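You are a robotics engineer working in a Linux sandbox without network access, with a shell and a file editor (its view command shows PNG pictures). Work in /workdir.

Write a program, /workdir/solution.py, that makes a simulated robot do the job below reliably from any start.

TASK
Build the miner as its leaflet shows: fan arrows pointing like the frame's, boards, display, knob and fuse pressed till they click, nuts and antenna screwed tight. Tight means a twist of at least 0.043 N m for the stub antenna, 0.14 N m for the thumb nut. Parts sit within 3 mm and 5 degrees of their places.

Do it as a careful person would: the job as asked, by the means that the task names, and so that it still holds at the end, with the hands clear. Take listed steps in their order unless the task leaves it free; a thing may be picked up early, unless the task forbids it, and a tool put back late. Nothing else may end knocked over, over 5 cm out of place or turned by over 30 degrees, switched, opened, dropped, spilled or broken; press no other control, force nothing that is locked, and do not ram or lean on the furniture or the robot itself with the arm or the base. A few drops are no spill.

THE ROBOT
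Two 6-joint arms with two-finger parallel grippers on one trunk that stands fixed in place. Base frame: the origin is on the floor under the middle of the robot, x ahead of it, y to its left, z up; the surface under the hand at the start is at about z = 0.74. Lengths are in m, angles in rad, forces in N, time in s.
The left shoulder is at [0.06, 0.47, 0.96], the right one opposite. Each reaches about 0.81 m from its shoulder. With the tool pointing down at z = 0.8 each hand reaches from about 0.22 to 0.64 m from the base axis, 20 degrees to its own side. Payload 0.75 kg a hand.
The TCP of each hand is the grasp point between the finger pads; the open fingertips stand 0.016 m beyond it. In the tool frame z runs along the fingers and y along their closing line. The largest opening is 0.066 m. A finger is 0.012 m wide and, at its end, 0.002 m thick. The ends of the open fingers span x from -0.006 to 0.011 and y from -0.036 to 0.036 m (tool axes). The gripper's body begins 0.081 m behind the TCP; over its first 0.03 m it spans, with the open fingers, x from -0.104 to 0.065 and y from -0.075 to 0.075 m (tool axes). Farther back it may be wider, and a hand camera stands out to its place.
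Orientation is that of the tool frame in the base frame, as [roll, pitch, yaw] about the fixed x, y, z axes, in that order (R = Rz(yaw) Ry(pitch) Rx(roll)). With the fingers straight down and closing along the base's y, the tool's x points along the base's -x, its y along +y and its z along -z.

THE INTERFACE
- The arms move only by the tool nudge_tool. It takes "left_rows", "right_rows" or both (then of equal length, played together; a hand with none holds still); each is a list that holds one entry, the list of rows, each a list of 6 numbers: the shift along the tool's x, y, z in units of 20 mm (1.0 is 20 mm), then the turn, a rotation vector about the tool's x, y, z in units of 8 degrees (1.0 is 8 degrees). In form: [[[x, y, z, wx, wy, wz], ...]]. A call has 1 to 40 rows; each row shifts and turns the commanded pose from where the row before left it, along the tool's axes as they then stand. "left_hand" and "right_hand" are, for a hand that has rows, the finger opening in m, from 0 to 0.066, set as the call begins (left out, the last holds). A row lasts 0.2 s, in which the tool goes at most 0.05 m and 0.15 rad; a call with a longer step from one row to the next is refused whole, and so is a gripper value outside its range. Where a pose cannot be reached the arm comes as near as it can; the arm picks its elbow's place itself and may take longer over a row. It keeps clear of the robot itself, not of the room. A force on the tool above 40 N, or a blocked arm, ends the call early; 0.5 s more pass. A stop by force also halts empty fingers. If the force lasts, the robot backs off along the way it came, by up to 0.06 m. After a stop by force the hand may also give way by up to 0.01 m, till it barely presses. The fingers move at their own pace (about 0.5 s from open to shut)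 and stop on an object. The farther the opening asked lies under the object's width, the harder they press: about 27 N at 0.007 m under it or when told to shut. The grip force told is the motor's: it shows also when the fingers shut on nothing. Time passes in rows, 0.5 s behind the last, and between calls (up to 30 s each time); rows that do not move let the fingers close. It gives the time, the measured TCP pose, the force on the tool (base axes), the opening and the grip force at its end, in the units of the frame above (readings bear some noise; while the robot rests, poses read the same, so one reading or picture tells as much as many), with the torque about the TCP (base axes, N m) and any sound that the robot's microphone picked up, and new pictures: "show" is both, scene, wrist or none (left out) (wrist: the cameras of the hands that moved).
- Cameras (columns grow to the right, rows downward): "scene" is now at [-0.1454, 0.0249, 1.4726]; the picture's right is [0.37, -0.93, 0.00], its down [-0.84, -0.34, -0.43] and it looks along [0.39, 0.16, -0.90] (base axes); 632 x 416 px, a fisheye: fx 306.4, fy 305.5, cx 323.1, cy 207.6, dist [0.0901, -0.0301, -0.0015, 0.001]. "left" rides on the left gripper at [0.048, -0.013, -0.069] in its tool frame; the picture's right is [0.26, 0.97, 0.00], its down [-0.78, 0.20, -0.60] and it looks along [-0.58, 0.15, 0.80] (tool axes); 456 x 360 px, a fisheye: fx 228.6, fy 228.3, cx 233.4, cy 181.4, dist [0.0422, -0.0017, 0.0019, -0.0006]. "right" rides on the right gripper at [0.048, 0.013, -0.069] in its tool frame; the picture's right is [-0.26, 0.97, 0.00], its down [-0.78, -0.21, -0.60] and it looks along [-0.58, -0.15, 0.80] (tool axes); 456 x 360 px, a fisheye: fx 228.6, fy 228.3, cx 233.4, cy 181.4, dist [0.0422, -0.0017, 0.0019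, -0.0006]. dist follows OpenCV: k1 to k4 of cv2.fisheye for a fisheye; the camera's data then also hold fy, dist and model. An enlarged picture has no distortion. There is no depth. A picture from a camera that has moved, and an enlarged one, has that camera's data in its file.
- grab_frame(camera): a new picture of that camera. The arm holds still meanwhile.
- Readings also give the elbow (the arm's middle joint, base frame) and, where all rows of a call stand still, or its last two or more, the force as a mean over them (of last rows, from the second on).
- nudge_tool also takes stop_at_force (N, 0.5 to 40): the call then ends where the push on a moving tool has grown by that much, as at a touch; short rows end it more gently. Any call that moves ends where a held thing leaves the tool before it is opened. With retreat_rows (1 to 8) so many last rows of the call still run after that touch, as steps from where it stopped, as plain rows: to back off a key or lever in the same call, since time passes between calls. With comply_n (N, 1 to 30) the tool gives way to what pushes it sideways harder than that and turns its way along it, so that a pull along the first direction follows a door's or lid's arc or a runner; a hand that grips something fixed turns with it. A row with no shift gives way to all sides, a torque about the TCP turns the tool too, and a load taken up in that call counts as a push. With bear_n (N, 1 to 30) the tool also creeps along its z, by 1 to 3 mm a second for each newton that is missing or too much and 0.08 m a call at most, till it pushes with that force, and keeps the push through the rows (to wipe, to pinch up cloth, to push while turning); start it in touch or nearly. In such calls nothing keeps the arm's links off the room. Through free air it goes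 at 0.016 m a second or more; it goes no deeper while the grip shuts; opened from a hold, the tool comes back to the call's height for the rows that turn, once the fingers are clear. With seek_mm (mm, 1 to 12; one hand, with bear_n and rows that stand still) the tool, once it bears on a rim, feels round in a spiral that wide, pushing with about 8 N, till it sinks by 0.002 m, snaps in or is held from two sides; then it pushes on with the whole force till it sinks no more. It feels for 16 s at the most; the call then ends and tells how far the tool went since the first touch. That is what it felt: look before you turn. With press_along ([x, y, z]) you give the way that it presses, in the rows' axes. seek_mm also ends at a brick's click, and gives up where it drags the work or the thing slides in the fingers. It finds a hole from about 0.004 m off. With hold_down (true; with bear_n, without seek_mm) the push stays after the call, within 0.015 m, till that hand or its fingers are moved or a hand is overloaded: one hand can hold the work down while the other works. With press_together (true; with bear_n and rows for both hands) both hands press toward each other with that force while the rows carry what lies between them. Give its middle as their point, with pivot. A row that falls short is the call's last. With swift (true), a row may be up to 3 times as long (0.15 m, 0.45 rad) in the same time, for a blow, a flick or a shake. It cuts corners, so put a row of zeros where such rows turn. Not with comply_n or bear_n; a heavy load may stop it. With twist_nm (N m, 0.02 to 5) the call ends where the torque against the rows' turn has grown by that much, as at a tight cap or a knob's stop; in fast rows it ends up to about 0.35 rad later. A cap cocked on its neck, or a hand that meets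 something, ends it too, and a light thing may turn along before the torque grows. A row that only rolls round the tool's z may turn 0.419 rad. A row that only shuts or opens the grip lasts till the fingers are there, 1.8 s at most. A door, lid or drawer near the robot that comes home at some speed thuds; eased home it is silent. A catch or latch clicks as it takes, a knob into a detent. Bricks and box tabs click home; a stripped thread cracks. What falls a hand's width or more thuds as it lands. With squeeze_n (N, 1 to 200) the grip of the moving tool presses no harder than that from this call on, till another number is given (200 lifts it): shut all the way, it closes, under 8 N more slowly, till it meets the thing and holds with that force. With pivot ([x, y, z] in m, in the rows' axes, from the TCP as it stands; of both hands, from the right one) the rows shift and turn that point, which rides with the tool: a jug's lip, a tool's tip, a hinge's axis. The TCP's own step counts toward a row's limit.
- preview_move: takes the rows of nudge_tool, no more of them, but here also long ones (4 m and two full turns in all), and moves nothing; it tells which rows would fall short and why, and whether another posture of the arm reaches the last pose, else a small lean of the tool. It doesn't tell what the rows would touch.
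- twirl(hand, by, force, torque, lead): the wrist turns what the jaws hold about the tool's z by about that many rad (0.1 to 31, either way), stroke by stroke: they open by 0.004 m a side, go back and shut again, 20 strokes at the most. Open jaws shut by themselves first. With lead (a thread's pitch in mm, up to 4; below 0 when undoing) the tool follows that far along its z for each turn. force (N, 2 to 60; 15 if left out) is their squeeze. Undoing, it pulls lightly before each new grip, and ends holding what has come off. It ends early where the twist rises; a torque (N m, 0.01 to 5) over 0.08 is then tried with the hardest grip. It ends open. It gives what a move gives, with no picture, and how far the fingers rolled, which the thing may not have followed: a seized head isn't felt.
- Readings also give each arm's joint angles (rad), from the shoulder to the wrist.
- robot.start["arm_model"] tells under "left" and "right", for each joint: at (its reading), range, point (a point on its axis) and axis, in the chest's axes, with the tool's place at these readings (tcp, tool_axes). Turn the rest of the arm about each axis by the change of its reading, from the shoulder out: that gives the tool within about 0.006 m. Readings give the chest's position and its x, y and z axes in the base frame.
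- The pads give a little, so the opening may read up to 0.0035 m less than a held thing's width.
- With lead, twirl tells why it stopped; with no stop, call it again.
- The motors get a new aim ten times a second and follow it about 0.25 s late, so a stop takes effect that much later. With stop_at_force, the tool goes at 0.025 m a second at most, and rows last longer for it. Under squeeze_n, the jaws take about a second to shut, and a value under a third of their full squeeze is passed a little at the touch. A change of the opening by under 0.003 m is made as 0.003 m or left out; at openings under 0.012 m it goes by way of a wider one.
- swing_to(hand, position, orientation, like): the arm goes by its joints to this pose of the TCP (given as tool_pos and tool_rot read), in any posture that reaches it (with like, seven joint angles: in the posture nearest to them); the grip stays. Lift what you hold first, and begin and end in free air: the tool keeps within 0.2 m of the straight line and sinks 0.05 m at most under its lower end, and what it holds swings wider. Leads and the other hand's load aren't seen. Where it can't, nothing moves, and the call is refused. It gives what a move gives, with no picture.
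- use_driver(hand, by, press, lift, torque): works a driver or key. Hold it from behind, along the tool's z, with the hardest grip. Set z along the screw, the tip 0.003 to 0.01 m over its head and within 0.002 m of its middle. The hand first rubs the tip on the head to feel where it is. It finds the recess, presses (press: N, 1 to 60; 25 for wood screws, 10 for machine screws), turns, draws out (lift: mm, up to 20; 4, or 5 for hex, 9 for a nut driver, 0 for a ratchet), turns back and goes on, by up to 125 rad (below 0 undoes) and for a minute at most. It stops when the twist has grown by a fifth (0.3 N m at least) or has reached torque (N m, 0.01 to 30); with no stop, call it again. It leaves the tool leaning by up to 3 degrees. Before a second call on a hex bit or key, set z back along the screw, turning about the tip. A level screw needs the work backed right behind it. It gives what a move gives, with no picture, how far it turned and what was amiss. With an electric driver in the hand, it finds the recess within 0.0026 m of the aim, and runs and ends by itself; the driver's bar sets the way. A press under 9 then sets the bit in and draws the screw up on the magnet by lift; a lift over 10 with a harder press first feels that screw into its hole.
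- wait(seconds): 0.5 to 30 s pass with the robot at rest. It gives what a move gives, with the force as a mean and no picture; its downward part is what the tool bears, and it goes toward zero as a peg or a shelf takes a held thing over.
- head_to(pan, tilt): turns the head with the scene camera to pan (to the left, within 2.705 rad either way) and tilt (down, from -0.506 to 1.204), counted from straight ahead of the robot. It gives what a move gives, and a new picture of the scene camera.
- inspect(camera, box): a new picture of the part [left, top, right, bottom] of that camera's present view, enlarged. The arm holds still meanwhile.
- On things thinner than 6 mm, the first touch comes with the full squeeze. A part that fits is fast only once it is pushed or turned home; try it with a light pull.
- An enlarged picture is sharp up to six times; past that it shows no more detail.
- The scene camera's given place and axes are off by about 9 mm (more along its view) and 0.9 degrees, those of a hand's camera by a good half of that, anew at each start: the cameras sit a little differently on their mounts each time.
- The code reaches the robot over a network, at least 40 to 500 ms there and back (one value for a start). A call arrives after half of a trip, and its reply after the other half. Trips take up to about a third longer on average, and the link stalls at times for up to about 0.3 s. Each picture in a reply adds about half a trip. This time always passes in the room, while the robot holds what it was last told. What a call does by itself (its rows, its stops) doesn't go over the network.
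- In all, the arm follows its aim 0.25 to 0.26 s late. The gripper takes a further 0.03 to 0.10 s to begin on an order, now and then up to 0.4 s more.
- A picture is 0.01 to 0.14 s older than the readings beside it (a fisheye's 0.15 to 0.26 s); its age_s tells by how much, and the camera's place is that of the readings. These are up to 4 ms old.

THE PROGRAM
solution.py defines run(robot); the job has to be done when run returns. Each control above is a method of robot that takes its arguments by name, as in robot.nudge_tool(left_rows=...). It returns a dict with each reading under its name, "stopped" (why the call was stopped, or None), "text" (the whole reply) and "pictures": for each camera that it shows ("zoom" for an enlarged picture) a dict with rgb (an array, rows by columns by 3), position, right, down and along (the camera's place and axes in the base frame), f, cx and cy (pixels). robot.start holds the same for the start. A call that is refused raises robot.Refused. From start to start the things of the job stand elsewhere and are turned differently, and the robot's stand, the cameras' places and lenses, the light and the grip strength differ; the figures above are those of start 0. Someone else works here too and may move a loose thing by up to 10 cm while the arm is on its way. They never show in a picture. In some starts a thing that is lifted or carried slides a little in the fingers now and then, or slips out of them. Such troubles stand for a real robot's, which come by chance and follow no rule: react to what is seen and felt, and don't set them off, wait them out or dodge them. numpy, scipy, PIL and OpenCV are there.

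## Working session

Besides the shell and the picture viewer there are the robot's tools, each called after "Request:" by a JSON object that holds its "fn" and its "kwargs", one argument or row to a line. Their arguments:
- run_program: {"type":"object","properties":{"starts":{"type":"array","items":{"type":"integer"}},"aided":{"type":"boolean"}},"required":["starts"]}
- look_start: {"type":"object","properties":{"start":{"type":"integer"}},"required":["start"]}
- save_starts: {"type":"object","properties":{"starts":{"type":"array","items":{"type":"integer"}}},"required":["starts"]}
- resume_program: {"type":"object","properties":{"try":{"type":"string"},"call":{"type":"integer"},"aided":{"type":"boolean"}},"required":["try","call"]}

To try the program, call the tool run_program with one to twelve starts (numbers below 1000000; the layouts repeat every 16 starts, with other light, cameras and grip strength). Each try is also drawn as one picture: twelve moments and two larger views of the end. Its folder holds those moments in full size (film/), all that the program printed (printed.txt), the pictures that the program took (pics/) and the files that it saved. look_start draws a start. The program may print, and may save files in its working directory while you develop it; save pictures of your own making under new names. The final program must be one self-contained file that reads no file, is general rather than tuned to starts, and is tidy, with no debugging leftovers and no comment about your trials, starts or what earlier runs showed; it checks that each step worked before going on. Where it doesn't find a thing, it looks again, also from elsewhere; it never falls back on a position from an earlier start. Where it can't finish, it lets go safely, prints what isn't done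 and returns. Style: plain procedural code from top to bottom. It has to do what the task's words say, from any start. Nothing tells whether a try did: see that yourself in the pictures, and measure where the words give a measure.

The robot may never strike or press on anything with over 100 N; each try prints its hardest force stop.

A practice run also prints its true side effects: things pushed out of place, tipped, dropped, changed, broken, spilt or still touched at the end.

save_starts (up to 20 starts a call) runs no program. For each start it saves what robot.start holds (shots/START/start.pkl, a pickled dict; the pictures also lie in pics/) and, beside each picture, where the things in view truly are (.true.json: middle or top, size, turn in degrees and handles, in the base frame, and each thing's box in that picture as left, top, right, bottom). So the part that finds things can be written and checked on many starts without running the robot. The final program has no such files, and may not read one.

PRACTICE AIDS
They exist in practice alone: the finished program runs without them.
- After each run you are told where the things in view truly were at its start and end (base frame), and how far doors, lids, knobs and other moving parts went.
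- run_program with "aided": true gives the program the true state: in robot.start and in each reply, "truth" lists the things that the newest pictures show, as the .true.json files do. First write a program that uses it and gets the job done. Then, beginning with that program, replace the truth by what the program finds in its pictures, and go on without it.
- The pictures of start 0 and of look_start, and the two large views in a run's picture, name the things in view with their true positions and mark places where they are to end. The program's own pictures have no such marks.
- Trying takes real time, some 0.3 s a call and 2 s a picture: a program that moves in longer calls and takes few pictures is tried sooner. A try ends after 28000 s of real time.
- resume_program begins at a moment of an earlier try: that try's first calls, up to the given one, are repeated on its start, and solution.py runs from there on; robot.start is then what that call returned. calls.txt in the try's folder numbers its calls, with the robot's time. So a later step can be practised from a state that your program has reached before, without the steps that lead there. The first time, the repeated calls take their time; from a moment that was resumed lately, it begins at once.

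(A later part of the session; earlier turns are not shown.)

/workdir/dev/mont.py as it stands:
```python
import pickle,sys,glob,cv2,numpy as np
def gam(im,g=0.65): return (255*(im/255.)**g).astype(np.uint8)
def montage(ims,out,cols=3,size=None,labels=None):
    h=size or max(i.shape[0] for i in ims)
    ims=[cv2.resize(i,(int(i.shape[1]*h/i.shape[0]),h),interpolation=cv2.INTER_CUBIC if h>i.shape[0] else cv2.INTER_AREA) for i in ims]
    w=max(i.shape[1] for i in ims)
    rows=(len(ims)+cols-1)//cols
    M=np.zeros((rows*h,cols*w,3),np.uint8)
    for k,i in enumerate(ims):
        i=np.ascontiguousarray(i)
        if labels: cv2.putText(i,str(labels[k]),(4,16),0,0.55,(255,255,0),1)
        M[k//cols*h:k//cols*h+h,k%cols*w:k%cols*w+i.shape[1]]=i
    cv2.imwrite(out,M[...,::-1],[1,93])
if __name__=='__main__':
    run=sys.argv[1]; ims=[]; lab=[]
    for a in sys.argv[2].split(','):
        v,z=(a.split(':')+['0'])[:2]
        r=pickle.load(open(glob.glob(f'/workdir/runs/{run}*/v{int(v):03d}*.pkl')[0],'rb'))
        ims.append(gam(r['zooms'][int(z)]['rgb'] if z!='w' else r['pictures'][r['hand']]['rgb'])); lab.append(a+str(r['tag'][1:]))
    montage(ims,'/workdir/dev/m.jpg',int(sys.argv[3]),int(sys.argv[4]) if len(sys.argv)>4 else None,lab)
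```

```bash
cd /workdir && cat src/10_math.py src/20_solids.py src/40_vision.py
```

```text
from types import SimpleNamespace as Record

import cv2
import numpy as np
from scipy.spatial.transform import Rotation

MM = 0.001
DEG = np.pi / 180
TABLE = 0.74
UP = np.array([0.0, 0.0, 1.0])


# ---------------------------------------------------------------- poses

def rx(a):
    c, s = np.cos(a), np.sin(a)
    return np.array([[1, 0, 0], [0, c, -s], [0, s, c]])


def ry(a):
    c, s = np.cos(a), np.sin(a)
    return np.array([[c, 0, s], [0, 1, 0], [-s, 0, c]])


def rz(a):
    c, s = np.cos(a), np.sin(a)
    return np.array([[c, -s, 0], [s, c, 0], [0, 0, 1]])


def exp_rot(v):
    return cv2.Rodrigues(np.asarray(v, float))[0]


def log_rot(R):
    return Rotation.from_matrix(R).as_rotvec()


def pose(p=(0, 0, 0), R=None):
    T = np.eye(4)
    T[:3, 3] = p
    if R is not None:
        T[:3, :3] = R
    return T


def at(x=0, y=0, z=0, R=None):
    """A pose whose place is given in millimetres."""
    return pose((x * MM, y * MM, z * MM), R)


def inv(T):
    return pose(-T[:3, :3].T @ T[:3, 3], T[:3, :3].T)


def apply(T, points):
    return np.asarray(points) @ T[:3, :3].T + T[:3, 3]


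def moved(T, step):
    """T shifted by step[:3] and turned about its own origin by step[3:], both in the outer axes."""
    return pose(T[:3, 3] + step[:3], exp_rot(step[3:]) @ T[:3, :3])


def shifted(T, shift):
    return pose(T[:3, 3] + shift, T[:3, :3])


def gap(A, B):
    """The step that takes pose A to pose B."""
    return np.r_[B[:3, 3] - A[:3, 3], log_rot(B[:3, :3] @ A[:3, :3].T)]


def heading(T):
    return np.arctan2(T[1, 0], T[0, 0])


def wrap(a):
    return (a + np.pi) % (2 * np.pi) - np.pi


def norm(v):
    return np.linalg.norm(v, axis=-1)


def unit(v):
    return v / (norm(v)[..., None] + 1e-12)


def spread(mm, deg, R=None):
    """The covariance of a pose from its uncertainty along and about the axes R."""
    C = np.diag(np.r_[np.ones(3) * mm * MM, np.ones(3) * deg * DEG] ** 2)
    if R is None:
        return C
    A = np.kron(np.eye(2), R)
    return A @ C @ A.T


def lever(arm):
    """Turns a small step of a body into the step of a point that lies `arm` away on it."""
    A = np.eye(6)
    A[:3, 3:] = np.cross(arm, np.eye(3))
    return A


# ---------------------------------------------------------------- solids (given in millimetres)

def solid(colour, rings, axes="xyz", clear=False):
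    """A convex body through rings of (u, v, w) corners; `axes` names what u, v and w are."""
    rings = np.array(rings, float)[:, :, [axes.index(a) for a in "xyz"]] * MM
    m, n = rings.shape[:2]
    after = np.roll(rings, -1, axis=1)
    sides = np.cross(after[1:] - rings[:-1], rings[1:] - after[:-1]).reshape(-1, 3)
    caps = np.cross(rings[[0, -1]], after[[0, -1]]).sum(1)
    normals = unit(np.vstack([sides, caps]) * 1e9)
    points = np.vstack([rings[:-1].reshape(-1, 3), rings[[0, -1], 0]])
    normals *= np.sign(((points - rings.mean((0, 1))) * normals).sum(1))[:, None]
    face = np.arange((m - 1) * n).reshape(m - 1, n)
    band = np.vstack([np.full(n, face.size), face, np.full(n, face.size + 1)])
    return Record(colour=np.array(colour, float), clear=clear, corners=rings.reshape(-1, 3),
                  normals=normals, offsets=(points * normals).sum(1),
                  starts=np.vstack([rings.reshape(-1, 3), rings[:-1].reshape(-1, 3)]),
                  ends=np.vstack([after.reshape(-1, 3), rings[1:].reshape(-1, 3)]),
                  face_a=normals[np.r_[band[:-1].ravel(), face.ravel()]],
                  face_b=normals[np.r_[band[1:].ravel(), np.roll(face, 1, axis=1).ravel()]])


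def prism(colour, outline, w0, w1, axes="xyz"):
    return solid(colour, [[(u, v, w) for u, v in outline] for w in (w0, w1)], axes)


def box(colour, x0, x1, y0, y1, z0, z1, bevel=0.0, clear=False):
    (x0, x1), (y0, y1) = sorted((x0, x1)), sorted((y0, y1))
    levels = [(z0, 0), (z1 - bevel, 0), (z1, bevel)] if bevel else [(z0, 0), (z1, 0)]
    return solid(colour, [[(x0 + b, y0 + b, z), (x1 - b, y0 + b, z), (x1 - b, y1 - b, z), (x0 + b, y1 - b, z)]
                          for z, b in levels], clear=clear)


def rounded(u, v, radius):
    """The outline of a rectangle with round corners, from its half sizes."""
    return [(su * (u - radius) + radius * np.cos(a), sv * (v - radius) + radius * np.sin(a))
            for k, (su, sv) in enumerate(((1, 1), (-1, 1), (-1, -1), (1, -1)))
            for a in (k + np.linspace(0, 1, 5)) * np.pi / 2]


def lathe(colour, u, v, profile, axes="xyz", n=20):
    """A round body about the point (u, v), from its (height, radius) profile."""
    a = np.arange(n) * 2 * np.pi / n
    grow = 2 / (1 + np.cos(np.pi / n))
    return solid(colour, [np.c_[u + r * grow * np.cos(a), v + r * grow * np.sin(a), np.full(n, w)]
                          for w, r in profile], axes)


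def spot(colour, u, v, w, radius, axes="xyz"):
    """A hole or a round mark in a face."""
    return lathe(colour, u, v, [(w - 0.03, radius), (w + 0.03, radius)], axes)


def arrow(colour, u, v, w, length, shaft, head, barb, axes="xyz"):
    u0, u1, u2 = u - length / 2, u + length / 2 - head, u + length / 2
    return [prism(colour, outline, w - 0.03, w + 0.03, axes) for outline in (
        [(u0, v - shaft), (u1, v - shaft), (u1, v + shaft), (u0, v + shaft)],
        [(u1, v - barb), (u2, v), (u1, v + barb)])]


def socket(colour, x, y, z0, z1, outer, inner, bevel):
    """Four walls about a slot; `outer` and `inner` are half sizes."""
    return ([box(colour, x - outer[0], x + outer[0], y + s * inner[1], y + s * outer[1], z0, z1, bevel) for s in (1, -1)]
            + [box(colour, x + s * inner[0], x + s * outer[0], y - inner[1] - bevel, y + inner[1] + bevel, z0, z1, bevel)
               for s in (1, -1)])


def model(solids):
    m = Record(solids=solids)
    for name in ("starts", "ends", "face_a", "face_b", "corners"):
        setattr(m, name, np.vstack([getattr(s, name) for s in solids]))
    m.sharp = (m.face_a * m.face_b).sum(1) < 0.87
    m.edge_owner = np.repeat(np.arange(len(solids)), [len(s.starts) for s in solids])
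    m.first = np.cumsum([0] + [len(s.corners) for s in solids])[:-1]
    m.low, m.high = m.corners.min(0), m.corners.max(0)
    m.middle = (m.low + m.high) / 2
    return m


def placed(m, T):
    """The solids of a model, carried to the pose T."""
    R = T[:3, :3]
    return [Record(colour=s.colour, clear=s.clear, corners=apply(T, s.corners), starts=apply(T, s.starts),
                   ends=apply(T, s.ends), normals=s.normals @ R.T, offsets=s.offsets + s.normals @ R.T @ T[:3, 3],
                   face_a=s.face_a @ R.T, face_b=s.face_b @ R.T) for s in m.solids]


# ---------------------------------------------------------------- fitting models to pictures

CHANNELS = np.array([[0.5, 0.6, 0.4], [2.0, -2.0, 0.0], [0.8, 0.8, -1.6]], np.float32)


def tones(rgb):
    """Brightness and two colour differences, on a scale that also resolves dark things."""
    return np.sqrt(np.asarray(rgb, np.float32) / 255 + 0.004) @ CHANNELS.T


def camera_pose(picture):
    u, _, v = np.linalg.svd(np.array([picture["right"], picture["down"], picture["along"]]).T)
    return pose(picture["position"], u @ v)


def make_shot(picture, T):
    """An enlarged picture with the pose T of its camera."""
    return Record(rgb=picture["rgb"], tones=tones(cv2.GaussianBlur(picture["rgb"].astype(np.float32), (0, 0), 0.7)),
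                  f=picture["f"], centre=np.array([picture["cx"], picture["cy"]]), T=T,
                  size=np.array(picture["rgb"].shape[1::-1]))


def reduced(shot, k):
    if k == 1:
        return shot
    w, h = shot.size // k
    small = cv2.resize(shot.tones[:h * k, :w * k], (int(w), int(h)), interpolation=cv2.INTER_AREA)
    return Record(tones=cv2.GaussianBlur(small, (0, 0), 0.6), f=shot.f / k, centre=(shot.centre + 0.5) / k - 0.5,
                  T=shot.T, size=np.array([w, h]))


def pixels(shot, points):
    c = apply(inv(shot.T), points)
    return shot.centre + shot.f * c[..., :2] / np.maximum(c[..., 2:], 0.005)


def rays(shot, uv):
    """Directions through pixels, scaled to one unit of depth."""
    uv = np.atleast_2d(uv)
    return np.c_[(uv - shot.centre) / shot.f, np.ones(len(uv))] @ shot.T[:3, :3].T


def on_level(shot, uv, z):
    d = rays(shot, uv)
    return shot.T[:3, 3] + d * ((z - shot.T[2, 3]) / np.minimum(d[:, 2], -1e-3))[:, None]


def cast(scene, shot, uv):
    """Depth, expected colour and owner of what the (model, pose) pairs of a scene show at these pixels."""
    depth, owner = np.full(len(uv), np.inf), np.full(len(uv), -1)
    colour = np.tile(np.array(MAT, float), (len(uv), 1))
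    world, panes = rays(shot, uv), []
    u, v = uv.T.copy()
    for k, (m, T) in enumerate(scene):
        corners = pixels(shot, apply(T, m.corners))
        low, high = np.minimum.reduceat(corners, m.first), np.maximum.reduceat(corners, m.first)
        near = np.flatnonzero((uv >= low.min(0)).all(1) & (uv <= high.max(0)).all(1))
        if not len(near):
            continue
        inside = ((u[near] >= low[:, :1]) & (u[near] <= high[:, :1]) & (v[near] >= low[:, 1:]) & (v[near] <= high[:, 1:]))
        eye, local = apply(inv(T), shot.T[:3, 3]), world[near] @ T[:3, :3]
        for j in np.flatnonzero(inside.any(1)):
            s, i = m.solids[j], near[inside[j]]
            slope = s.normals @ local[inside[j]].T
            t = (s.offsets - s.normals @ eye)[:, None] / np.where(np.abs(slope) < 1e-9, 1e-9, slope)
            entry = np.where(slope < 0, t, -np.inf)
            t_in = entry.max(0)
            hit = (t_in < np.where(slope >= 0, t, np.inf).min(0)) & (t_in > 0) & (t_in < depth[i])
            if s.clear:
                panes.append((i[hit], t_in[hit], s.colour))
            elif hit.any():
                upward = s.normals[entry[:, hit].argmax(0)] @ T[2, :3]
                i = i[hit]
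                depth[i], owner[i] = t_in[hit], k
                colour[i] = s.colour * (0.5 + 0.5 * np.maximum(upward, 0) ** 3)[:, None]
    for i, t, tint in panes:
        i = i[t < depth[i]]
        colour[i] = 0.8 * colour[i] + 0.2 * tint
    return depth, colour, owner


def edge_samples(m, T, shot, others=(), count=700, veils=()):
    """Points on the edges that the picture should show, with their normals and expected change of tone."""
    eye = apply(inv(T), shot.T[:3, 3]) - m.starts
    front_a, front_b = (m.face_a * eye).sum(1) > 0, (m.face_b * eye).sum(1) > 0
    edges = np.flatnonzero((front_a != front_b) | (front_a & m.sharp))
    a, b = pixels(shot, apply(T, m.starts[edges])), pixels(shot, apply(T, m.ends[edges]))
    length = np.minimum(norm(b - a), 3 * shot.size[0])
    length *= (np.maximum(a, b) > 0).all(1) & (np.minimum(a, b) < shot.size).all(1)
    marks = np.arange(0.5, length.sum(), max(2.0, length.sum() / (3 * count)))
    j = np.searchsorted(np.cumsum(length), marks)
    t = 1 - (np.cumsum(length)[j] - marks) / length[j]
    points = m.starts[edges[j]] + t[:, None] * (m.ends - m.starts)[edges[j]]
    uv, normal = pixels(shot, apply(T, points)), unit((b - a)[j])[:, ::-1] * (1, -1)
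    z = apply(inv(shot.T) @ T, points)[:, 2]
    keep = np.flatnonzero((uv > 3).all(1) & (uv < shot.size - 4).all(1) & (z > 0.02))
    uv, normal, z = uv[keep], normal[keep], z[keep]
    depth, colour, owner = cast([(m, T), *others, *veils], shot, np.vstack([uv, uv - 1.2 * normal, uv + 1.2 * normal]))
    before, after = tones(colour).reshape(3, -1, 3)[1:]
    change = after - before
    seen = (depth[:len(uv)] > z - 0.25 * MM - z / shot.f) & (norm(change) > 0.03)
    owner = owner.reshape(3, -1)
    seen &= (owner <= len(others)).all(0)
    seen = np.flatnonzero(seen)
    seen = seen[np.unique(np.linspace(0, len(seen) - 1, min(count, len(seen))).astype(int))]
    return Record(points=points[keep[seen]], uv=uv[seen], normal=normal[seen], change=unit(change[seen]),
                  trust=np.minimum(norm(change[seen]) / 0.2, 1.0), edge=edges[j[keep[seen]]], t=t[keep[seen]])


def edge_candidates(e, shot, reach):
    """Where the picture has an edge across each sample: (sample, offset in pixels, strength)."""
    steps = np.arange(-reach - 2, reach + 3)
    profile = 0
    for aside in (-1.2, 0, 1.2):
        p = (e.uv + aside * e.normal[:, ::-1] * (1, -1))[:, None] + steps[:, None] * e.normal[:, None]
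        profile = profile + cv2.remap(shot.tones, p.astype(np.float32), None, cv2.INTER_LINEAR,
                                      borderMode=cv2.BORDER_REPLICATE) / 3
    slope = (profile[:, 2:] - profile[:, :-2]) / 2
    along = (slope * e.change[:, None]).sum(2)
    size = np.sqrt((slope ** 2 * (1, 0.5, 0.5)).sum(2))
    left, mid, right = size[:, :-2], size[:, 1:-1], size[:, 2:]
    i, s = np.nonzero((mid > left) & (mid >= right) & (mid > 0.006))
    offset = s - reach + 0.5 * (left - right)[i, s] / (left - 2 * mid + right)[i, s]
    agree = along[i, s + 1] / norm(slope[i, s + 1])
    return i, offset, mid[i, s] ** 2 / (mid[i, s] ** 2 + 0.018 ** 2) * np.clip(0.45 + 0.65 * agree, 0.08, 1)


def edge_slopes(e, T, shot):
    """How far each sample moves along its normal, in pixels, for a step of the pose."""
    world = apply(T, e.points)
    c = apply(inv(shot.T), world)
    g = np.c_[e.normal, -(e.normal * c[:, :2]).sum(1) / c[:, 2]] * (shot.f / c[:, 2:]) @ shot.T[:3, :3].T
    return np.c_[g, np.cross(world - T[:3, 3], g)]


def snap(m, T, shots, prior, cov, reach, others=(), veils=(), count=600):
    """One round of pulling the model's edges onto the pictures' within `reach` pixels."""
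    rows, index, offset, strength, trust, total = [], [], [], [], [], 0
    for shot in shots:
        e = edge_samples(m, T, shot, others, count, veils)
        if len(e.uv):
            i, o, s = edge_candidates(e, shot, reach)
            rows.append(edge_slopes(e, T, shot))
            index.append(i + total)
            offset.append(o)
            strength.append(s)
            trust.append(e.trust)
            total += len(e.uv)
    if total < 12:
        return Record(T=T, score=0.0, info=np.zeros((6, 6)), count=total)
    J, i, offset, strength, trust = np.vstack(rows), *map(np.concatenate, (index, offset, strength, trust))
    firm, drift, step = np.linalg.inv(cov), gap(prior, T), np.zeros(6)
    share = trust * min(1.0, 150 / total)
    for width in np.r_[np.geomspace(reach / 2.2, 0.7, 9), 0.7, 0.7]:
        match = strength * np.exp(-0.5 * ((offset - (J @ step)[i]) / width) ** 2)
        weight = match * strength / (np.bincount(i, match * strength, total)[i] + 0.15)
        info = J.T @ (J * (share * np.bincount(i, weight, total))[:, None]) / (2 * width) ** 2
        pull = J.T @ (share * np.bincount(i, weight * offset, total)) / (2 * width) ** 2
        step = np.linalg.solve(info + firm, pull - firm @ drift)
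    best = np.zeros(total)
    np.maximum.at(best, i, strength * np.exp(-0.5 * (offset - (J @ step)[i]) ** 2))
    return Record(T=moved(T, step), score=best @ trust / trust.sum(), info=info, count=total)


def slide(m, T, shot, reach, others=(), veils=(), keep=1):
    """The best poses found by shifting the model's outline across the picture by up to `reach` pixels."""
    e = edge_samples(m, T, shot, others, 260, veils)
    if len(e.uv) < 12:
        return []
    if not hasattr(shot, "slopes"):
        shot.slopes = np.concatenate([cv2.Sobel(shot.tones, cv2.CV_32F, a, 1 - a) / 8 for a in (1, 0)], axis=2)
    padded = cv2.copyMakeBorder(shot.slopes, reach, reach, reach, reach, cv2.BORDER_CONSTANT)
    windows = np.lib.stride_tricks.sliding_window_view(padded, (2 * reach + 1,) * 2, (0, 1))
    u, v = np.round(e.uv).astype(int).T
    wanted = (e.normal[:, :, None] * e.change[:, None]).reshape(-1, 6).astype(np.float32)
    along = np.maximum(np.einsum("ncij,nc->nij", windows[v, u], wanted), 0)
    score = np.tensordot(e.trust, along / (along + 0.03), 1) / e.trust.sum()
    peaks = np.argwhere(score >= cv2.dilate(score, np.ones((5, 5))))
    peaks = peaks[np.argsort(-score[tuple(peaks.T)])[:keep]]
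    depth = apply(inv(shot.T) @ T, e.points)[:, 2].mean()
    return [(score[i, j], shifted(T, shot.T[:3, :2] @ (j - reach, i - reach) * depth / shot.f)) for i, j in peaks]


def fit(m, prior, cov, shots, slack, others=(), veils=()):
    """The pose of a model that is expected near `prior`, at most about `slack` millimetres off."""
    def scale(shot):
        return shot.f * MM / max(norm(apply(prior, m.middle) - shot.T[:3, 3]), 0.05)

    found = Record(T=prior)
    if slack * max(map(scale, shots)) > 6:
        wide = min(shots, key=scale)
        k = int(np.clip(np.ceil(slack * scale(wide) / 14), 1, 5))
        small = reduced(wide, k)
        starts = [T for _, T in slide(m, prior, small, int(slack * scale(small)) + 2, others, veils, 2)]
        if not starts:
            return Record(T=prior, score=0.0, info=np.zeros((6, 6)), count=0)
        found = max((snap(m, T, [small], prior, cov, 6, others, veils, 400) for T in starts), key=lambda f: f.score)
        found = snap(m, found.T, [small], prior, cov, 4, others, veils, 400)
        if k * max(map(scale, shots)) > 2.5 * scale(wide):
            found = snap(m, found.T, [reduced(s, 2) for s in shots], prior, cov, 5, others, veils, 400)
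    for reach in (6, 3):
        found = snap(m, found.T, shots, prior, cov, reach, others, veils)
    return found
```

```bash
cd /workdir && cat dev/base0.py dev/calset.py dev/lib.py dev/pmodels.py
```

```text
import numpy as np, pickle, os, time, cv2
from scipy.spatial.transform import Rotation as Rot
np.set_printoptions(precision=4, suppress=True, linewidth=200)
def T_of(p, R):
    T = np.eye(4); T[:3,:3] = R; T[:3,3] = p; return T
def pose(r, h):
    return T_of(r[h+'_tool_pos'], Rot.from_euler('xyz', r[h+'_tool_rot']).as_matrix())
def down(yaw, tilt=0.0):
    # tool x points along heading yaw; tilt about tool y
    R = np.array([[np.cos(yaw), np.sin(yaw), 0],[np.sin(yaw), -np.cos(yaw), 0],[0,0,-1.]])
    return R @ Rot.from_rotvec([0,tilt,0]).as_matrix()
def rows_between(A, B, v=0.03, w=0.12, nmin=1):
    rv = Rot.from_matrix(A[:3,:3].T @ B[:3,:3]).as_rotvec()
    d = B[:3,3]-A[:3,3]
    n = max(nmin, int(np.ceil(np.linalg.norm(d)/v)), int(np.ceil(np.linalg.norm(rv)/w)))
    rows=[]; R=A[:3,:3]
    for i in range(n):
        rows.append(list(R.T@d/n/0.02)+list(rv/n/np.radians(8)))
        R = R@Rot.from_rotvec(rv/n).as_matrix()
    return [[float(x) for x in r] for r in rows]
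def err(A,B):
    return np.r_[(B[:3,3]-A[:3,3])*1000, np.degrees(Rot.from_matrix(B[:3,:3]@A[:3,:3].T).as_rotvec())].round(2)
def proj(p, X):
    X = np.atleast_2d(X)
    c = (X-p['position']) @ np.array([p['right'],p['down'],p['along']]).T
    if 'dist' in p:
        r = np.hypot(c[:,0],c[:,1])+1e-12; th=np.arctan2(r,c[:,2]); k=p['dist']
        td = th*(1+k[0]*th**2+k[1]*th**4+k[2]*th**6+k[3]*th**8)
        return np.c_[p['cx']+p['f']*td*c[:,0]/r, p['cy']+p['fy']*td*c[:,1]/r]
    return np.c_[p['cx']+p['f']*c[:,0]/c[:,2], p['cy']+p['f']*c[:,1]/c[:,2]]
def save(name, r):
    pickle.dump({k:v for k,v in r.items()}, open(name+'.pkl','wb'))
SG={'left':1.0,'right':-1.0}
CAM_T={'left':np.array([0.048,-0.013,-0.069]),'right':np.array([0.048,0.013,-0.069])}
def rx(a): c,s=np.cos(a),np.sin(a); return np.array([[1,0,0],[0,c,-s],[0,s,c]])
def ry(a): c,s=np.cos(a),np.sin(a); return np.array([[c,0,s],[0,1,0],[-s,0,c]])
def rz(a): c,s=np.cos(a),np.sin(a); return np.array([[c,-s,0],[s,c,0],[0,0,1]])
LU=np.hypot(0.3,0.05955); AU=np.arctan2(0.05955,0.3)
TOOL=np.array([[0,0,1],[0,1,0],[-1,0,0.]])
def fk(h,q):
    s=SG[h]; R0=rz(-s*q[0]); R1=R0@ry(q[1]); R2=R1@ry(q[2]-np.pi/2)
    W=np.array([0.06,0.47*s,0.96])+R1@[0.05955,0,0.3]+R2@[0.3,0,0]
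    R=R2@rx(-s*q[3])@ry(q[4])@rx(-s*q[5])@TOOL
    return T_of(W+0.2*R[:,2],R)
def ik(h,T):
    s=SG[h]; d=T[:3,3]-0.2*T[:3,2]-[0.06,0.47*s,0.96]; D=np.linalg.norm(d)
    if D>0.603: return None
    q0=-s*np.arctan2(d[1],d[0])
    q1=np.arctan2(np.hypot(d[0],d[1]),d[2])-np.arccos((LU**2+D*D-0.09)/(2*LU*D))-AU
    q2=np.pi-np.arccos((LU**2+0.09-D*D)/(2*LU*0.3))+AU
    M=(rz(-s*q0)@ry(q1+q2-np.pi/2)).T@T[:3,:3]@TOOL.T
    q4=np.arccos(np.clip(M[0,0],-1,1)); q3=-s*np.arctan2(M[1,0],-M[2,0]); q5=-s*np.arctan2(M[0,1],M[0,2])
    return np.array([q0,q1,q2,q3,q4,q5])
def joints(r,h): return np.delete(np.array(r[h+'_joint angles']),2)
class Arm:
    def __init__(s,robot,h):
        s.robot=robot; s.h=h; s.r=robot.start; s.C=pose(s.r,h)
    def goq(s,B,**k):
        q0=ik(s.h,s.C); q1=ik(s.h,B)
        n=max(2,int(np.ceil(np.abs(q1-q0).max()/0.085)))
        rows=[]; A=s.C
        for i in range(1,n+1):
            T=fk(s.h,q0+(q1-q0)*i/n); rows+=rows_between(A,T,v=0.045,w=0.14); A=T
        for i in range(0,len(rows),38):
            s.r=s.robot.nudge_tool(**{s.h+'_rows':[rows[i:i+38]+[[0.]*6]*2]},**k)
        s.C=B
        return s.r
    def go(s,B,v=0.03,**k):
        s.r=s.robot.nudge_tool(**{s.h+'_rows':[rows_between(s.C,B,v=v)+[[0.]*6]]},**k); s.C=B
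        return s.r
def look_pose(h,P,yaw,tilt,d):
    R=down(yaw,tilt); v=np.array([-0.3,0.075*SG[h],0.95]); v/=np.linalg.norm(v)
    return T_of(np.array(P)-R@(CAM_T[h]+d*v),R)
def okq(q): return q is not None and abs(q[5])<3.0 and 0.3<q[4]<2.15 and abs(q[3])<1.4 and q[1]<1.2 and q[2]<3.0
NV=[0]
def zoom_at(robot,cam,p,P,sz):
    uv=proj(p,np.array(P))[0]; dd=np.linalg.norm(np.array(P)-p['position']); W,H=p['rgb'].shape[1::-1]
    w=max(W/12,p['f']*sz/dd/2)
    box=[int(max(0,uv[0]-w)),int(max(0,uv[1]-w)),int(min(W,uv[0]+w)),int(min(H,uv[1]+w))]
    return robot.inspect(camera=cam,box=box)['pictures']['zoom']
def views(robot,A,name,P,size,d,yaws,tilts,zmin,zooms=((0,0,0),)*3):
    c=[]
    for y in yaws:
        for t in tilts:
            for dd in (d,d+.02,d+.04,d+.06):
                T=look_pose(A.h,P,np.radians(y),np.radians(t),dd)
                q=ik(A.h,T)
                body=np.array([[a,b,-0.081,1] for a in(-.104,.065) for b in (-.075,.075)])@T.T
                if okq(q) and T[2,3]>zmin and body[:,2].min()>max(zmin,0.85): c.append((q[5],y,t,T,dd)); break
    for _,y,t,T,dd in sorted(c,key=lambda a:a[0]):
        A.goq(T); r=A.go(T,show='wrist'); p=r['pictures'][A.h]
        r['zooms']=[zoom_at(robot,A.h,p,np.array(P)+off,sz) for sz,off in zip(size,zooms)]
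        r['tag']=(name,y,t); r['cmd']=T; r['hand']=A.h
        save(f'v{NV[0]:03d}_{name}',r); NV[0]+=1
    U=A.C.copy(); U[2,3]=max(U[2,3],0.93); A.go(U)
def swing(A,T,**k):
    q=ik(A.h,T)
    A.r=A.robot.swing_to(hand=A.h,position=[float(x) for x in T[:3,3]],orientation=[float(x) for x in Rot.from_matrix(T[:3,:3]).as_euler('xyz')],like=[float(x) for x in np.insert(q,2,0)]); A.C=T
    return A.r
def snapshot(robot,A,P,name,size=0.2):
    r=A.go(A.C,show='wrist'); p=r['pictures'][A.h]
    r['zooms']=[zoom_at(robot,A.h,p,P,size)]; r['tag']=(name,); r['cmd']=A.C.copy(); r['hand']=A.h
    save(f'v{NV[0]:03d}_{name}',r); NV[0]+=1; return r
def calset(robot,A,P,n,rng):
    h=A.h; c=[]
    while len(c)<n:
        R=down(rng.uniform(-np.pi,np.pi),0); R=Rot.from_rotvec(np.r_[rng.normal(0,0.25,2),0]).as_matrix()@R
        T=T_of([rng.uniform(0.25,0.62),SG[h]*rng.uniform(-0.1,0.5),rng.uniform(0.89,1.08)],R); q=ik(h,T)
        if not okq(q) or q[2]<0.35: continue
        v=R.T@(P-T[:3,3])-CAM_T[h]; d=np.linalg.norm(v); v/=d
        if d>0.42 or v@np.array([-0.35,0.1*SG[h],0.93])<0.93: continue
        c.append((q[5],T))
    for k,(_,T) in enumerate(sorted(c,key=lambda a:a[0])):
        t=A.r['clock']; swing(A,T); print(h,k,round(A.r['clock']-t,1),err(T,pose(A.r,h)),file=LOG)
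        snapshot(robot,A,P,'big')
        if k%6==3:
            for d in ([4,0,0],[4,0,0],[-4,0,0],[-4,0,0],[0,4,0],[0,4,0],[0,-4,0],[0,-4,0],[0,0,5],[0,0,5],[0,0,-5],[0,0,-5]):
                T=A.C.copy(); T[:3,3]+=np.array(d)*0.0015; A.go(T); snapshot(robot,A,P,'small')
import glob,pickle,sys,time
sys.path.insert(0,'/workdir/dev')
for f in ('10_math','20_solids','40_vision'): exec(compile(open(f'/workdir/src/{f}.py').read(),f,'exec'))
exec(open('/workdir/dev/pmodels.py').read())
from mont import gam,montage
np.set_printoptions(precision=3,suppress=True,linewidth=200)
def loadv(run): return [pickle.load(open(f,'rb')) for f in sorted(glob.glob(f'/workdir/runs/{run}*/v*.pkl'))]
def mmdeg(s): return np.r_[s[:3]/MM,s[3:]/DEG].round(2)
def overlay(shot,items,k=2,others=(),crop=False):
    im=cv2.resize(gam(shot.rgb),None,fx=k,fy=k,interpolation=cv2.INTER_CUBIC); allp=[]
    for n,(m,T) in enumerate(items):
        e=edge_samples(m,T,shot,[x for j,x in enumerate(items) if j!=n]+list(others),1500)
        for u,v in (e.uv+0.5)*k-0.5: cv2.circle(im,(int(round(u*16)),int(round(v*16))),9,[(255,0,255),(0,255,255),(255,0,0),(0,80,255)][n%4],-1,cv2.LINE_AA,4)
        allp.append(e.uv*k)
    if crop:
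        a=np.vstack(allp)
        if len(a):
            c=(a.min(0)+a.max(0))/2; w=min((a.max(0)-a.min(0)).max()/2+25,im.shape[0]/2); c=np.clip(c,w,np.array(im.shape[1::-1])-w)
            im=im[int(c[1]-w):int(c[1]+w),int(c[0]-w):int(c[0]+w)]
    return im
def ba(fn,par,groups,fixed=(),its=((8,3),(5,1.5),(4,1),(3,.7),(3,.6)),psig=1.0,verbose=True):
    """groups: list of Record(shots,T,prior,cov[,others]); refines par in place and each T"""
    names=[k for k in par if k not in fixed]; p0=np.array([par[k] for k in names],float); n=len(names)
    for reach,width in its:
        data=[]; cache={}
        def built(ex):
            if ex not in cache:
                m=model(fn(Record(**par),*ex)); D=[]
                for k in names:
                    q=dict(par); q[k]+=0.01; m2=model(fn(Record(**q),*ex)); D.append(((m2.starts-m.starts)/0.01,(m2.ends-m.ends)/0.01))
                cache[ex]=m,np.array([d[0] for d in D]),np.array([d[1] for d in D])
            return cache[ex]
        for g in groups:
            for s in g.shots:
                m,DS,DE=built(getattr(s,'extra',()))
                e=edge_samples(m,g.T,s,getattr(g,'others',()),2500)
                if len(e.uv)<10: continue
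                i,o,st=edge_candidates(e,s,reach); J=edge_slopes(e,g.T,s)
                dp=(DS[:,e.edge]*(1-e.t)[:,None]+DE[:,e.edge]*e.t[:,None])@g.T[:3,:3].T
                data.append((g,np.c_[np.einsum('kni,ni->nk',dp,J[:,:3]),J],i,o,st,e.trust))
        x=np.zeros(n+6*len(groups)); cur=np.array([par[k] for k in names]); gi={id(g):j for j,g in enumerate(groups)}
        for w in np.geomspace(width*1.5,width,4):
            H=np.zeros((len(x),len(x))); b=np.zeros(len(x)); H[:n,:n]+=np.eye(n)/psig**2; b[:n]-=(cur-p0)/psig**2
            for j,g in enumerate(groups):
                sl=slice(n+6*j,n+6*j+6); F=np.linalg.inv(g.cov); H[sl,sl]+=F; b[sl]-=F@gap(g.prior,g.T)
            for g,J,i,o,st,tr in data:
                ix=np.r_[:n,n+6*gi[id(g)]+np.arange(6)]; mt=st**2*np.exp(-.5*((o-(J@x[ix])[i])/w)**2); wt=mt/(np.bincount(i,mt,len(J))[i]+.15)
                H[np.ix_(ix,ix)]+=J.T@(J*(tr*np.bincount(i,wt,len(J)))[:,None])/(3*w)**2; b[ix]+=J.T@(tr*np.bincount(i,wt*o,len(J)))/(3*w)**2
            x=np.linalg.solve(H,b)
        for k,d in zip(names,x): par[k]=float(par[k]+d)
        for j,g in enumerate(groups): g.T=moved(g.T,x[n+6*j:n+6*j+6])
    sd=np.sqrt(np.diag(np.linalg.inv(H)))[:n]
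    if verbose: print(', '.join(f'{k}={par[k]:.2f}'+('?' if s>0.15 else '') for k,s in zip(names,sd)))
    return m
def rect(shot,To,plane,val,ur,vr,res,grid=5,g=0.65):
    u=np.arange(ur[0],ur[1],res); v=np.arange(vr[1],vr[0],-res); U,V=np.meshgrid(u,v); W=np.full(U.shape,val)
    Pt={'z':(U,V,W),'y':(U,W,V),'x':(W,U,V)}[plane]; Pt=np.stack(Pt,-1).reshape(-1,3)/1000
    uv=pixels(shot,apply(To,Pt)).reshape(*U.shape,2).astype(np.float32)
    im=gam(cv2.remap(shot.rgb,uv[...,0],uv[...,1],cv2.INTER_CUBIC),g); ov=im.copy()
    for a in np.arange(np.ceil(ur[0]/grid)*grid,ur[1],grid):
        c=int(round((a-ur[0])/res)); cv2.line(ov,(c,0),(c,9999),(0,255,255),1); cv2.putText(im,f'{a:g}',(c+1,im.shape[0]-4),0,0.4,(255,0,0),1)
    for a in np.arange(np.ceil(vr[0]/grid)*grid,vr[1],grid):
        c=int(round((vr[1]-a)/res)); cv2.line(ov,(0,c),(9999,c),(0,255,255),1); cv2.putText(im,f'{a:g}',(1,c-2),0,0.4,(255,0,0),1)
    return cv2.addWeighted(im,0.78,ov,0.22,0)
def prof(shot,To,a,b,thr=0.012):
    """edges along the segment a->b (mm, object frame), averaged sideways"""
    a=np.array(a,float);b=np.array(b,float); L=norm(b-a); t=np.arange(0,L,0.02); d=(b-a)/L
    uv=pixels(shot,apply(To,(a+t[:,None]*d)*MM)); n=unit(uv[-1]-uv[0])[::-1]*(1,-1)
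    p=np.mean([cv2.remap(shot.tones,(uv+k*n).astype(np.float32)[None],None,cv2.INTER_CUBIC)[0] for k in range(-3,4)],0)
    px=norm(uv[-1]-uv[0])/len(t); from scipy.ndimage import gaussian_filter1d as gf
    g=gf(p,0.3/px,axis=0,order=1)/px; s=norm(g); k=np.argmax(abs(d))
    return ' '.join(f'{(a+t[i]*d)[k]:.2f}({g[i,0]*100:+.0f})' for i in range(1,len(t)-1) if s[i]>s[i-1] and s[i]>=s[i+1] and s[i]>thr)
def views_of(run):
    V=loadv(run); T0,T,X=pickle.load(open(f'/workdir/dev/sfm{run}.pkl','rb'))
    return [[make_shot(z,T[k]) for z in V[k]['zooms']] for k in range(len(V))]
def groups(m,To,S,ks,slack=12,cov=None,show=True):
    G=[]
    for k in ks:
        f=fit(m,To,spread(6,4) if cov is None else cov,S[k][:1],slack); G.append(Record(shots=S[k],T=f.T,prior=f.T,cov=spread(4,3),k=k,score=f.score))
        if show: print(k,mmdeg(gap(To,f.T)),round(f.score,2),f.count)
    return G
def savepar(n,par): pickle.dump(par,open(f'/workdir/dev/par_{n}.pkl','wb'))
def getpar(n):
    import os
    f=f'/workdir/dev/par_{n}.pkl'
    return {**P[n],**pickle.load(open(f,'rb'))} if os.path.exists(f) else dict(P[n])
def M(n,*a): return model(globals()[n](Record(**getpar(n)),*a))
def finger_veils(run):
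    V=loadv(run); T0,T,X=pickle.load(open(f'/workdir/dev/sfm{run}.pkl','rb')); import base0 as B; fm=M('fingers',66)
    off={'left':at(10.7,-1.9,-2.6),'right':at(-.7,1.6,5.8)}
    return [(fm,T[k]@inv(T0[k])@B.pose(v,v['hand'])@off[v['hand']]) for k,v in enumerate(V)]
# parametric models for dimension fitting
MAT=(105,125,100); BLACK=(48,45,46); SILVER=(215,205,195); GREEN=(45,115,60); CREAM=(235,220,185); GOLD=(215,160,50)
YELLOW=(225,175,15); WHITE=(235,228,215); NAVY=(28,38,58); ORANGE=(195,95,35); COPPER=(205,105,45); TEAL=(45,150,130)
RED=(160,40,35); BLUE=(25,65,150); DARK=(14,12,12); GREY=(85,80,78); STEEL=(170,162,152); FINGER=(22,20,18); GLASS=(110,175,155)

def frame(p):
    S=[box(SILVER,-85,85,-45,45,p.zb-3,p.zb), prism(GREEN,rounded(46,34,2),p.zb,p.zp)]
    for y in (-22,0,22):
        S+=socket(CREAM,p.sx,y,p.zp,p.zs,(p.sa,p.sb),(p.sc,p.sd),p.sv)
        S.append(box(BLACK,14,30,y-4,y+4,p.zp,p.zc))
    for a in (1,-1):
        S.append(box(BLACK,a*p.fx,a*85,-p.yf,p.yf,p.zb,p.zf))
        S+=arrow(YELLOW,a*69,0,p.zf,p.al,p.ash,p.ah,p.ab)
        for y in (-22,0,22):
            S.append(box(BLACK,a*p.g1,a*p.g2,y-p.gc,y+p.gc,p.zb,p.zg,p.gv))
            for b in (1,-1): S.append(box(BLACK,a*p.g0,a*p.g3,y+b*p.ga,y+b*p.gb,p.zb,p.zg,p.gv))
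        for b in (1,-1):
            for x0,x1,y0,y1,v in ((p.x1,85,p.yr,45,p.bv),(p.xa,p.xb,p.yg,45,p.bv),(p.x3,p.x2,p.yr,45,p.bw),(p.x4,p.xa,p.yf,45,p.bv),(p.xd,p.xc,p.yf,p.y1,p.bv),(p.x6,p.x5,p.yr,p.y1,p.bv),(p.x6,p.xc,p.y2,45,p.bv)):
                S.append(box(BLACK,a*x0,a*x1,b*y0,b*y1,p.zb,p.zt,v))
            S+=arrow(YELLOW,a*69,p.bz,b*45,p.bl,p.bsh,p.bh,p.bb,'xzy')
        S.append(lathe(SILVER,a*p.tx,a*p.ty,[(p.zt,p.tr),(p.tz-p.tb,p.tr),(p.tz,p.tr2)]))
    return S
P={}
P['frame']=dict(zb=6,zp=7.5,sx=-14,zs=13.9,sa=22.1,sb=3.8,sc=19.4,sd=1.0,sv=0.9,zc=14.9,fx=53.1,zf=14,al=16.2,ash=1.6,ah=8.2,ab=4.2,
  g0=47.6,g1=52.2,g2=55.8,g3=53,ga=1.2,gb=4.3,gc=3.9,gv=1.0,zg=53.8,bv=0.8,bw=0.6,x1=82.35,x2=79,x3=77.1,xa=78.05,xb=83.2,xc=61.4,xd=55.1,x4=60.5,x5=56,x6=53.1,yr=27.1,yg=33,yf=30.6,y1=37.55,y2=41.45,zt=84,bz=57.9,bl=22.4,bsh=2.3,bh=11.3,bb=5.8,tx=70,ty=38,tr=2.5,tz=92.4,tb=1.65,tr2=1.55)
def fan(p):
    S=[prism(WHITE,[(u,v+30) for u,v in rounded(30,30,p.r)],-p.t,p.t,'xzy')]
    S+=arrow(GREY,p.a0,0,60,p.al,p.ash,p.ah,p.ab,'yxz')
    for s in (1,-1):
        S.append(lathe(GREY,0,30,[(s*p.t-0.03,p.bore),(s*p.t+0.03,p.bore)],'xzy',36))
        S+=[spot(GREY,a*p.h,30+b*p.h,s*p.t,p.hr,'xzy') for a in (1,-1) for b in (1,-1)]
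    return S
P['fan']=dict(r=3,t=10,a0=0,al=16,ash=1.6,ah=8,ab=4,bore=28,h=25,hr=1.8)
def guard(p): return [box(STEEL,-p.w,p.w,-p.t,p.t,0,p.h)]
P['guard']=dict(w=32.5,t=1,h=69)
def panel(p): return [box(GLASS,-60,60,-p.t,p.t,0,p.h,clear=True),box(TEAL,-p.w,p.w,-p.u,p.u,p.z,77)]
P['panel']=dict(t=1.4,h=76.9,w=50,u=1.6,z=72)
def board(p):
    S=[box(NAVY,-51.5,51.5,-p.t,p.t,p.z0,p.z1),box(NAVY,p.ta,p.tb,-p.t,p.t,0,p.z0),box(SILVER,-p.hx,p.hx,-p.hy,-p.t,p.h0,p.h1)]
    for a in (1,-1):
        S+=[box(GOLD,a*p.xt-p.tw,a*p.xt+p.tw,-p.tt,p.tt,p.t0,p.t1),lathe(GOLD,a*p.xt,0,[(p.t1,p.r),(72-p.b,p.r),(72,p.r2)])]
        S+=[box(DARK,a*x-p.cw,a*x+p.cw,p.t,p.ct,z-p.cw,z+p.cw) for x in (p.c0,p.c1) for z in (p.c2,p.c3)]
    return S
P['board']=dict(t=0.8,z0=7,z1=62,ta=-33,tb=5,hx=42,hy=10.5,h0=12,h1=49,xt=30,tw=5,tt=3.5,t0=56,t1=64,r=2,b=1.5,r2=1.1,cw=4,ct=1.8,c0=11.5,c1=34.5,c2=22,c3=38)
def deck(p): return [prism(SILVER,rounded(85,45,3),0,2)]
P['deck']={}
def ctrl(p): return [prism(RED,rounded(32,20,2),0,1.6)]
P['ctrl']={}
def fingers(p,op):
    S=[]
    for s in (1,-1):
        def ring(z,x0,x1,out=None):
            yi=op/2+p.i0+(16-z)*p.i1/50; yo=op/2+(p.o0+(16-z)*p.o1/50 if out is None else out)
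            return [(x0,s*yi,z),(x1,s*yi,z),(x1,s*yo,z),(x0,s*yo,z)]
        b=lambda z:p.b0-(16-z)*p.b1/50
        f=lambda z:p.f0+(16-z)*p.f1/50
        ap=p.ap
        S.append(solid(FINGER,[ring(p.tip,b(p.tip),f(p.tip)),ring(p.za,b(p.za),f(p.za))]))
        S.append(solid(FINGER,[ring(p.za,b(p.za),ap),ring(-36,b(-36),b(-36)+p.wb),ring(-58,b(-58),b(-58)+p.wb,p.o2)]))
        S.append(solid(FINGER,[ring(p.za,ap,f(p.za)),ring(p.zk,f(p.zk)-p.wf,f(p.zk))]))
        S.append(solid(FINGER,[ring(p.zk,f(p.zk)-p.wf,f(p.zk)),ring(p.zl,p.xl-12,p.xl,p.o2),ring(-64,p.xl-6,p.xl,p.o2)]))
        S.append(box(FINGER,p.x0,p.x1,s*(op/2+p.i2),s*(op/2+p.o2),p.ze,p.zb))
        S.append(box(FINGER,p.x2,p.xl-2,s*(op/2+p.i2),s*(op/2+p.o2),p.zc,p.zb))
    return S
P['fingers']=dict(tip=15,i0=0,i1=6,o0=2,o1=20,o2=26,b0=-2.5,b1=19,f0=8,f1=10,za=-2,ap=1.5,wb=7.5,wf=8,zk=-42,zl=-54,xl=28,x0=-20,x1=20,i2=9,zb=-59,x2=-27,zc=-67,ze=-81)
```

```bash
cd /workdir && cat dev/mont.py && python3 -c "
import pickle,cv2
r=pickle.load(open('runs/009_start0/leaflet.pkl','rb'))
print(r.keys() if isinstance(r,dict) else type(r))
p=r['pictures']['zoom'] if 'pictures' in r else r
cv2.imwrite('dev/m.jpg',cv2.resize(p['rgb'],None,fx=2,fy=2,interpolation=cv2.INTER_CUBIC)[...,::-1])
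"; ls shots/0 start0/pics; cat dev/cal2.py dev/fing3.py
```

```text
import pickle,sys,glob,cv2,numpy as np
def gam(im,g=0.65): return (255*(im/255.)**g).astype(np.uint8)
def montage(ims,out,cols=3,size=None,labels=None):
    h=size or max(i.shape[0] for i in ims)
    ims=[cv2.resize(i,(int(i.shape[1]*h/i.shape[0]),h),interpolation=cv2.INTER_CUBIC if h>i.shape[0] else cv2.INTER_AREA) for i in ims]
    w=max(i.shape[1] for i in ims)
    rows=(len(ims)+cols-1)//cols
    M=np.zeros((rows*h,cols*w,3),np.uint8)
    for k,i in enumerate(ims):
        i=np.ascontiguousarray(i)
        if labels: cv2.putText(i,str(labels[k]),(4,16),0,0.55,(255,255,0),1)
        M[k//cols*h:k//cols*h+h,k%cols*w:k%cols*w+i.shape[1]]=i
    cv2.imwrite(out,M[...,::-1],[1,93])
if __name__=='__main__':
    run=sys.argv[1]; ims=[]; lab=[]
    for a in sys.argv[2].split(','):
        v,z=(a.split(':')+['0'])[:2]
        r=pickle.load(open(glob.glob(f'/workdir/runs/{run}*/v{int(v):03d}*.pkl')[0],'rb'))
        ims.append(gam(r['zooms'][int(z)]['rgb'] if z!='w' else r['pictures'][r['hand']]['rgb'])); lab.append(a+str(r['tag'][1:]))
    montage(ims,'/workdir/dev/m.jpg',int(sys.argv[3]),int(sys.argv[4]) if len(sys.argv)>4 else None,lab)
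dict_keys(['stopped', 'text', 'clock', 'left_tool_pos', 'left_tool_rot', 'left_contact_force', 'left_torque', 'left_opening', 'left_finger_force', 'left_joint angles', 'left_elbow', 'right_tool_pos', 'right_tool_rot', 'right_contact_force', 'right_torque', 'right_opening', 'right_finger_force', 'right_joint angles', 'right_elbow', 'chest position', 'chest axes', 'head pan, tilt', 'pictures', 'zooms'])
shots/0:
pics
start.pkl

start0/pics:
000_left.json
000_left.png
000_right.json
000_right.png
000_scene.json
000_scene.png
from lib import *
import base0 as B
from scipy.optimize import least_squares
run=sys.argv[1]; F=pose(eval(sys.argv[2]),rz(float(sys.argv[3])*DEG))
D0=pickle.load(open(f'cal{run}.pkl','rb'))
def lever_arms(h,q):
    # gravity torque per joint for point masses (N m)
    s=B.SG[h]; R0=rz(-s*q[0]); R1=R0@ry(q[1]); R2=R1@ry(q[2]-np.pi/2); R3=R2@rx(-s*q[3]); R4=R3@ry(q[4]); R5=R4@rx(-s*q[5])
    E=R1@[0.05955,0,0.3]; W=E+R2@[0.3,0,0]
    ax=[-s*UP,R0[:,1],R0[:,1],-s*R2[:,0],R3[:,1],-s*R4[:,0]]; pt=[0*E,0*E,E,W,W,W]
    ms=[(1,0.79,R1@[0.02,0,0.23]),(2,0.32,E+R2@[0.1,0,0]),(3,0.41,E+R2@[0.25,0,0]),(4,0.11,W+R4@[0.05,0,0]),(5,0.6,W+R5@[0.11,0,0.02])]
    return np.array([sum(np.cross(c-pt[j],[0,0,-9.81*m])@ax[j] for k,m,c in ms if k>=j) for j in range(6)])
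for h in ('left','right'):
    D=[d for d in D0 if d.h==h]
    Cn=[inv(B.fk(h,d.q))@d.cam for d in D]; Cm=pose(np.mean([c[:3,3] for c in Cn],0),Rotation.from_matrix([c[:3,:3] for c in Cn]).mean().as_matrix())
    for src in ('q','tool','cam'):
      for d in D:
        d.qq={'q':d.q,'tool':B.ik(h,d.tool),'cam':B.ik(h,d.cam@inv(Cm))}[src]
        if d.qq is None: d.qq=d.q
        d.tau=lever_arms(h,d.qq); d.lag=B.ik(h,d.cmd)-d.qq
      for use in ('','k','kb','kbl'):
        def res(x,show=False):
            W=moved(F,x[:6]); M=moved(Cm,x[6:12]); out=[]
            for d in D:
                q=d.qq+x[12:18]+('k' in use)*x[18:24]*d.tau+('l' in use)*x[24:30]*np.clip(d.lag,-.01,.01)
                C=B.fk(h,q)@M; g=gap(W,C@inv(d.cam)@d.F); out.append(np.r_[g[:3]/MM,g[3:]/DEG*4]*(1 if show or d.tag=='big' else 0.3))
            return np.array(out) if show else np.r_[np.ravel(out),x[:6]*([1/.0005]*3+[1/.001,1/.001,1/.005] if 'b' not in use else np.full(6,1/.05)),x[6:9]/0.01,x[9:12]/0.01,x[12:18]/0.05,x[18:24]/0.05,x[24:]/1]
        s=least_squares(res,np.zeros(30),loss='soft_l1',f_scale=0.7); R=res(s.x,True); big=np.array([d.tag=='big' for d in D])
        print(h,src,use,(R[big].std(0)/[1,1,1,4,4,4]).round(2),'small',(np.diff(R,axis=0)[~big[1:]].std(0)/[1,1,1,4,4,4]/1.41).round(2))
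        if src=='cam': print('    W',mmdeg(s.x[:6]),'M',mmdeg(s.x[6:12]),'off',(s.x[12:18]/DEG).round(2),'k',(s.x[18:24]/DEG).round(2),'l',s.x[24:].round(2))
    print(np.array([d.lag for d in D])[big].T.round(3)[:,:14]/DEG)
from lib import *
import base0 as B
from scipy.optimize import least_squares
D0=pickle.load(open('cal011.pkl','rb')); F=pose((0.415,0.1,0.74),rz(-90*DEG)); Mt={}
for h in ('left','right'):
    D=[d for d in D0 if d.h==h]
    Cn=[inv(B.fk(h,d.q))@d.cam for d in D]; Cm=pose(np.mean([c[:3,3] for c in Cn],0),Rotation.from_matrix([c[:3,:3] for c in Cn]).mean().as_matrix())
    Cn=[inv(d.tool)@d.cam for d in D]; Ct=pose(np.mean([c[:3,3] for c in Cn],0),Rotation.from_matrix([c[:3,:3] for c in Cn]).mean().as_matrix()); print(Ct[:3,3]*1000,Rotation.from_matrix(Ct[:3,:3]).as_rotvec().round(4),mmdeg(gap(Cm,Ct)))
    Cm=Ct
    for d in D: d.qq=B.ik(h,d.cam@inv(Cm))
    def res(x,show=False):
        W=moved(F,x[:6]); M=moved(Cm,x[6:12]); out=[]
        for d in D:
            g=gap(W,B.fk(h,d.qq+x[12:18])@M@inv(d.cam)@d.F); out.append(np.r_[g[:3]/MM,g[3:]/DEG*4]*(1 if show or d.tag=='big' else 0.3))
        return np.array(out) if show else np.r_[np.ravel(out)/.2,x[:6]/.05,x[6:9]/0.01,x[9:12]/0.01,x[12:18]/0.05]
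    s=least_squares(res,np.zeros(18)); print(h,(res(s.x,True).std(0)/[1,1,1,4,4,4]).round(2),mmdeg(s.x[:6]),mmdeg(s.x[6:12]),s.x[12:]/DEG)
    sd=np.sqrt(np.diag(np.linalg.inv(s.jac.T@s.jac))); print('  sd',mmdeg(sd[:6]),mmdeg(sd[6:12]),sd[12:]/DEG)
    Mt[h]=moved(Cm,s.x[6:12])
V=loadv('010'); par=getpar('fingers'); par['b0']+=2; par['f0']+=2; par['ap']+=2; par['xl']+=2; par['x0']+=2;par['x1']+=2; G=[]
def sh(z,T,op):
    s=make_shot(z,T); s.extra=(op,); return s
for k in range(9):
    v=V[k]; op=v['left_opening']*1000; T=B.pose(v,'left'); z=v['zooms'][0]; s=sh(z,camera_pose(z),op); m=model(fingers(Record(**par),op))
    f=fit(m,T@at(0,0,18),spread(8,3),[s],14)
    G.append(Record(shots=[s],T=f.T,prior=f.T,cov=spread(5,2)))
for h,ks in (('left',range(9,13)),('right',range(14,18))):
    S=[sh(V[k]['zooms'][0],Mt[h],V[k][h+'_opening']*1000) for k in ks]
    G.append(Record(shots=S,T=np.eye(4),prior=np.eye(4),cov=spread(.03,np.array([.01,.01,1]))))
ba(fingers,par,G,its=((16,7),(12,5),(8,3),(8,3),(5,1.5),(4,1),(3,.7)),psig=2)
for g in G[-2:]: print(mmdeg(gap(np.eye(4),g.T)))
savepar('fingers',par)
montage([overlay(s,[(model(fingers(Record(**par),*s.extra)),g.T)],1.3) for g,s in [(G[4],G[4].shots[0]),(G[9],G[9].shots[1]),(G[10],G[10].shots[2])]],'m.jpg',3,560)Traceback (most recent call last):
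  File "<string>", line 5, in <module>
    p=r['pictures']['zoom'] if 'pictures' in r else r
      ~~~~~~~~~~~~~^^^^^^^^
KeyError: 'zoom'
```

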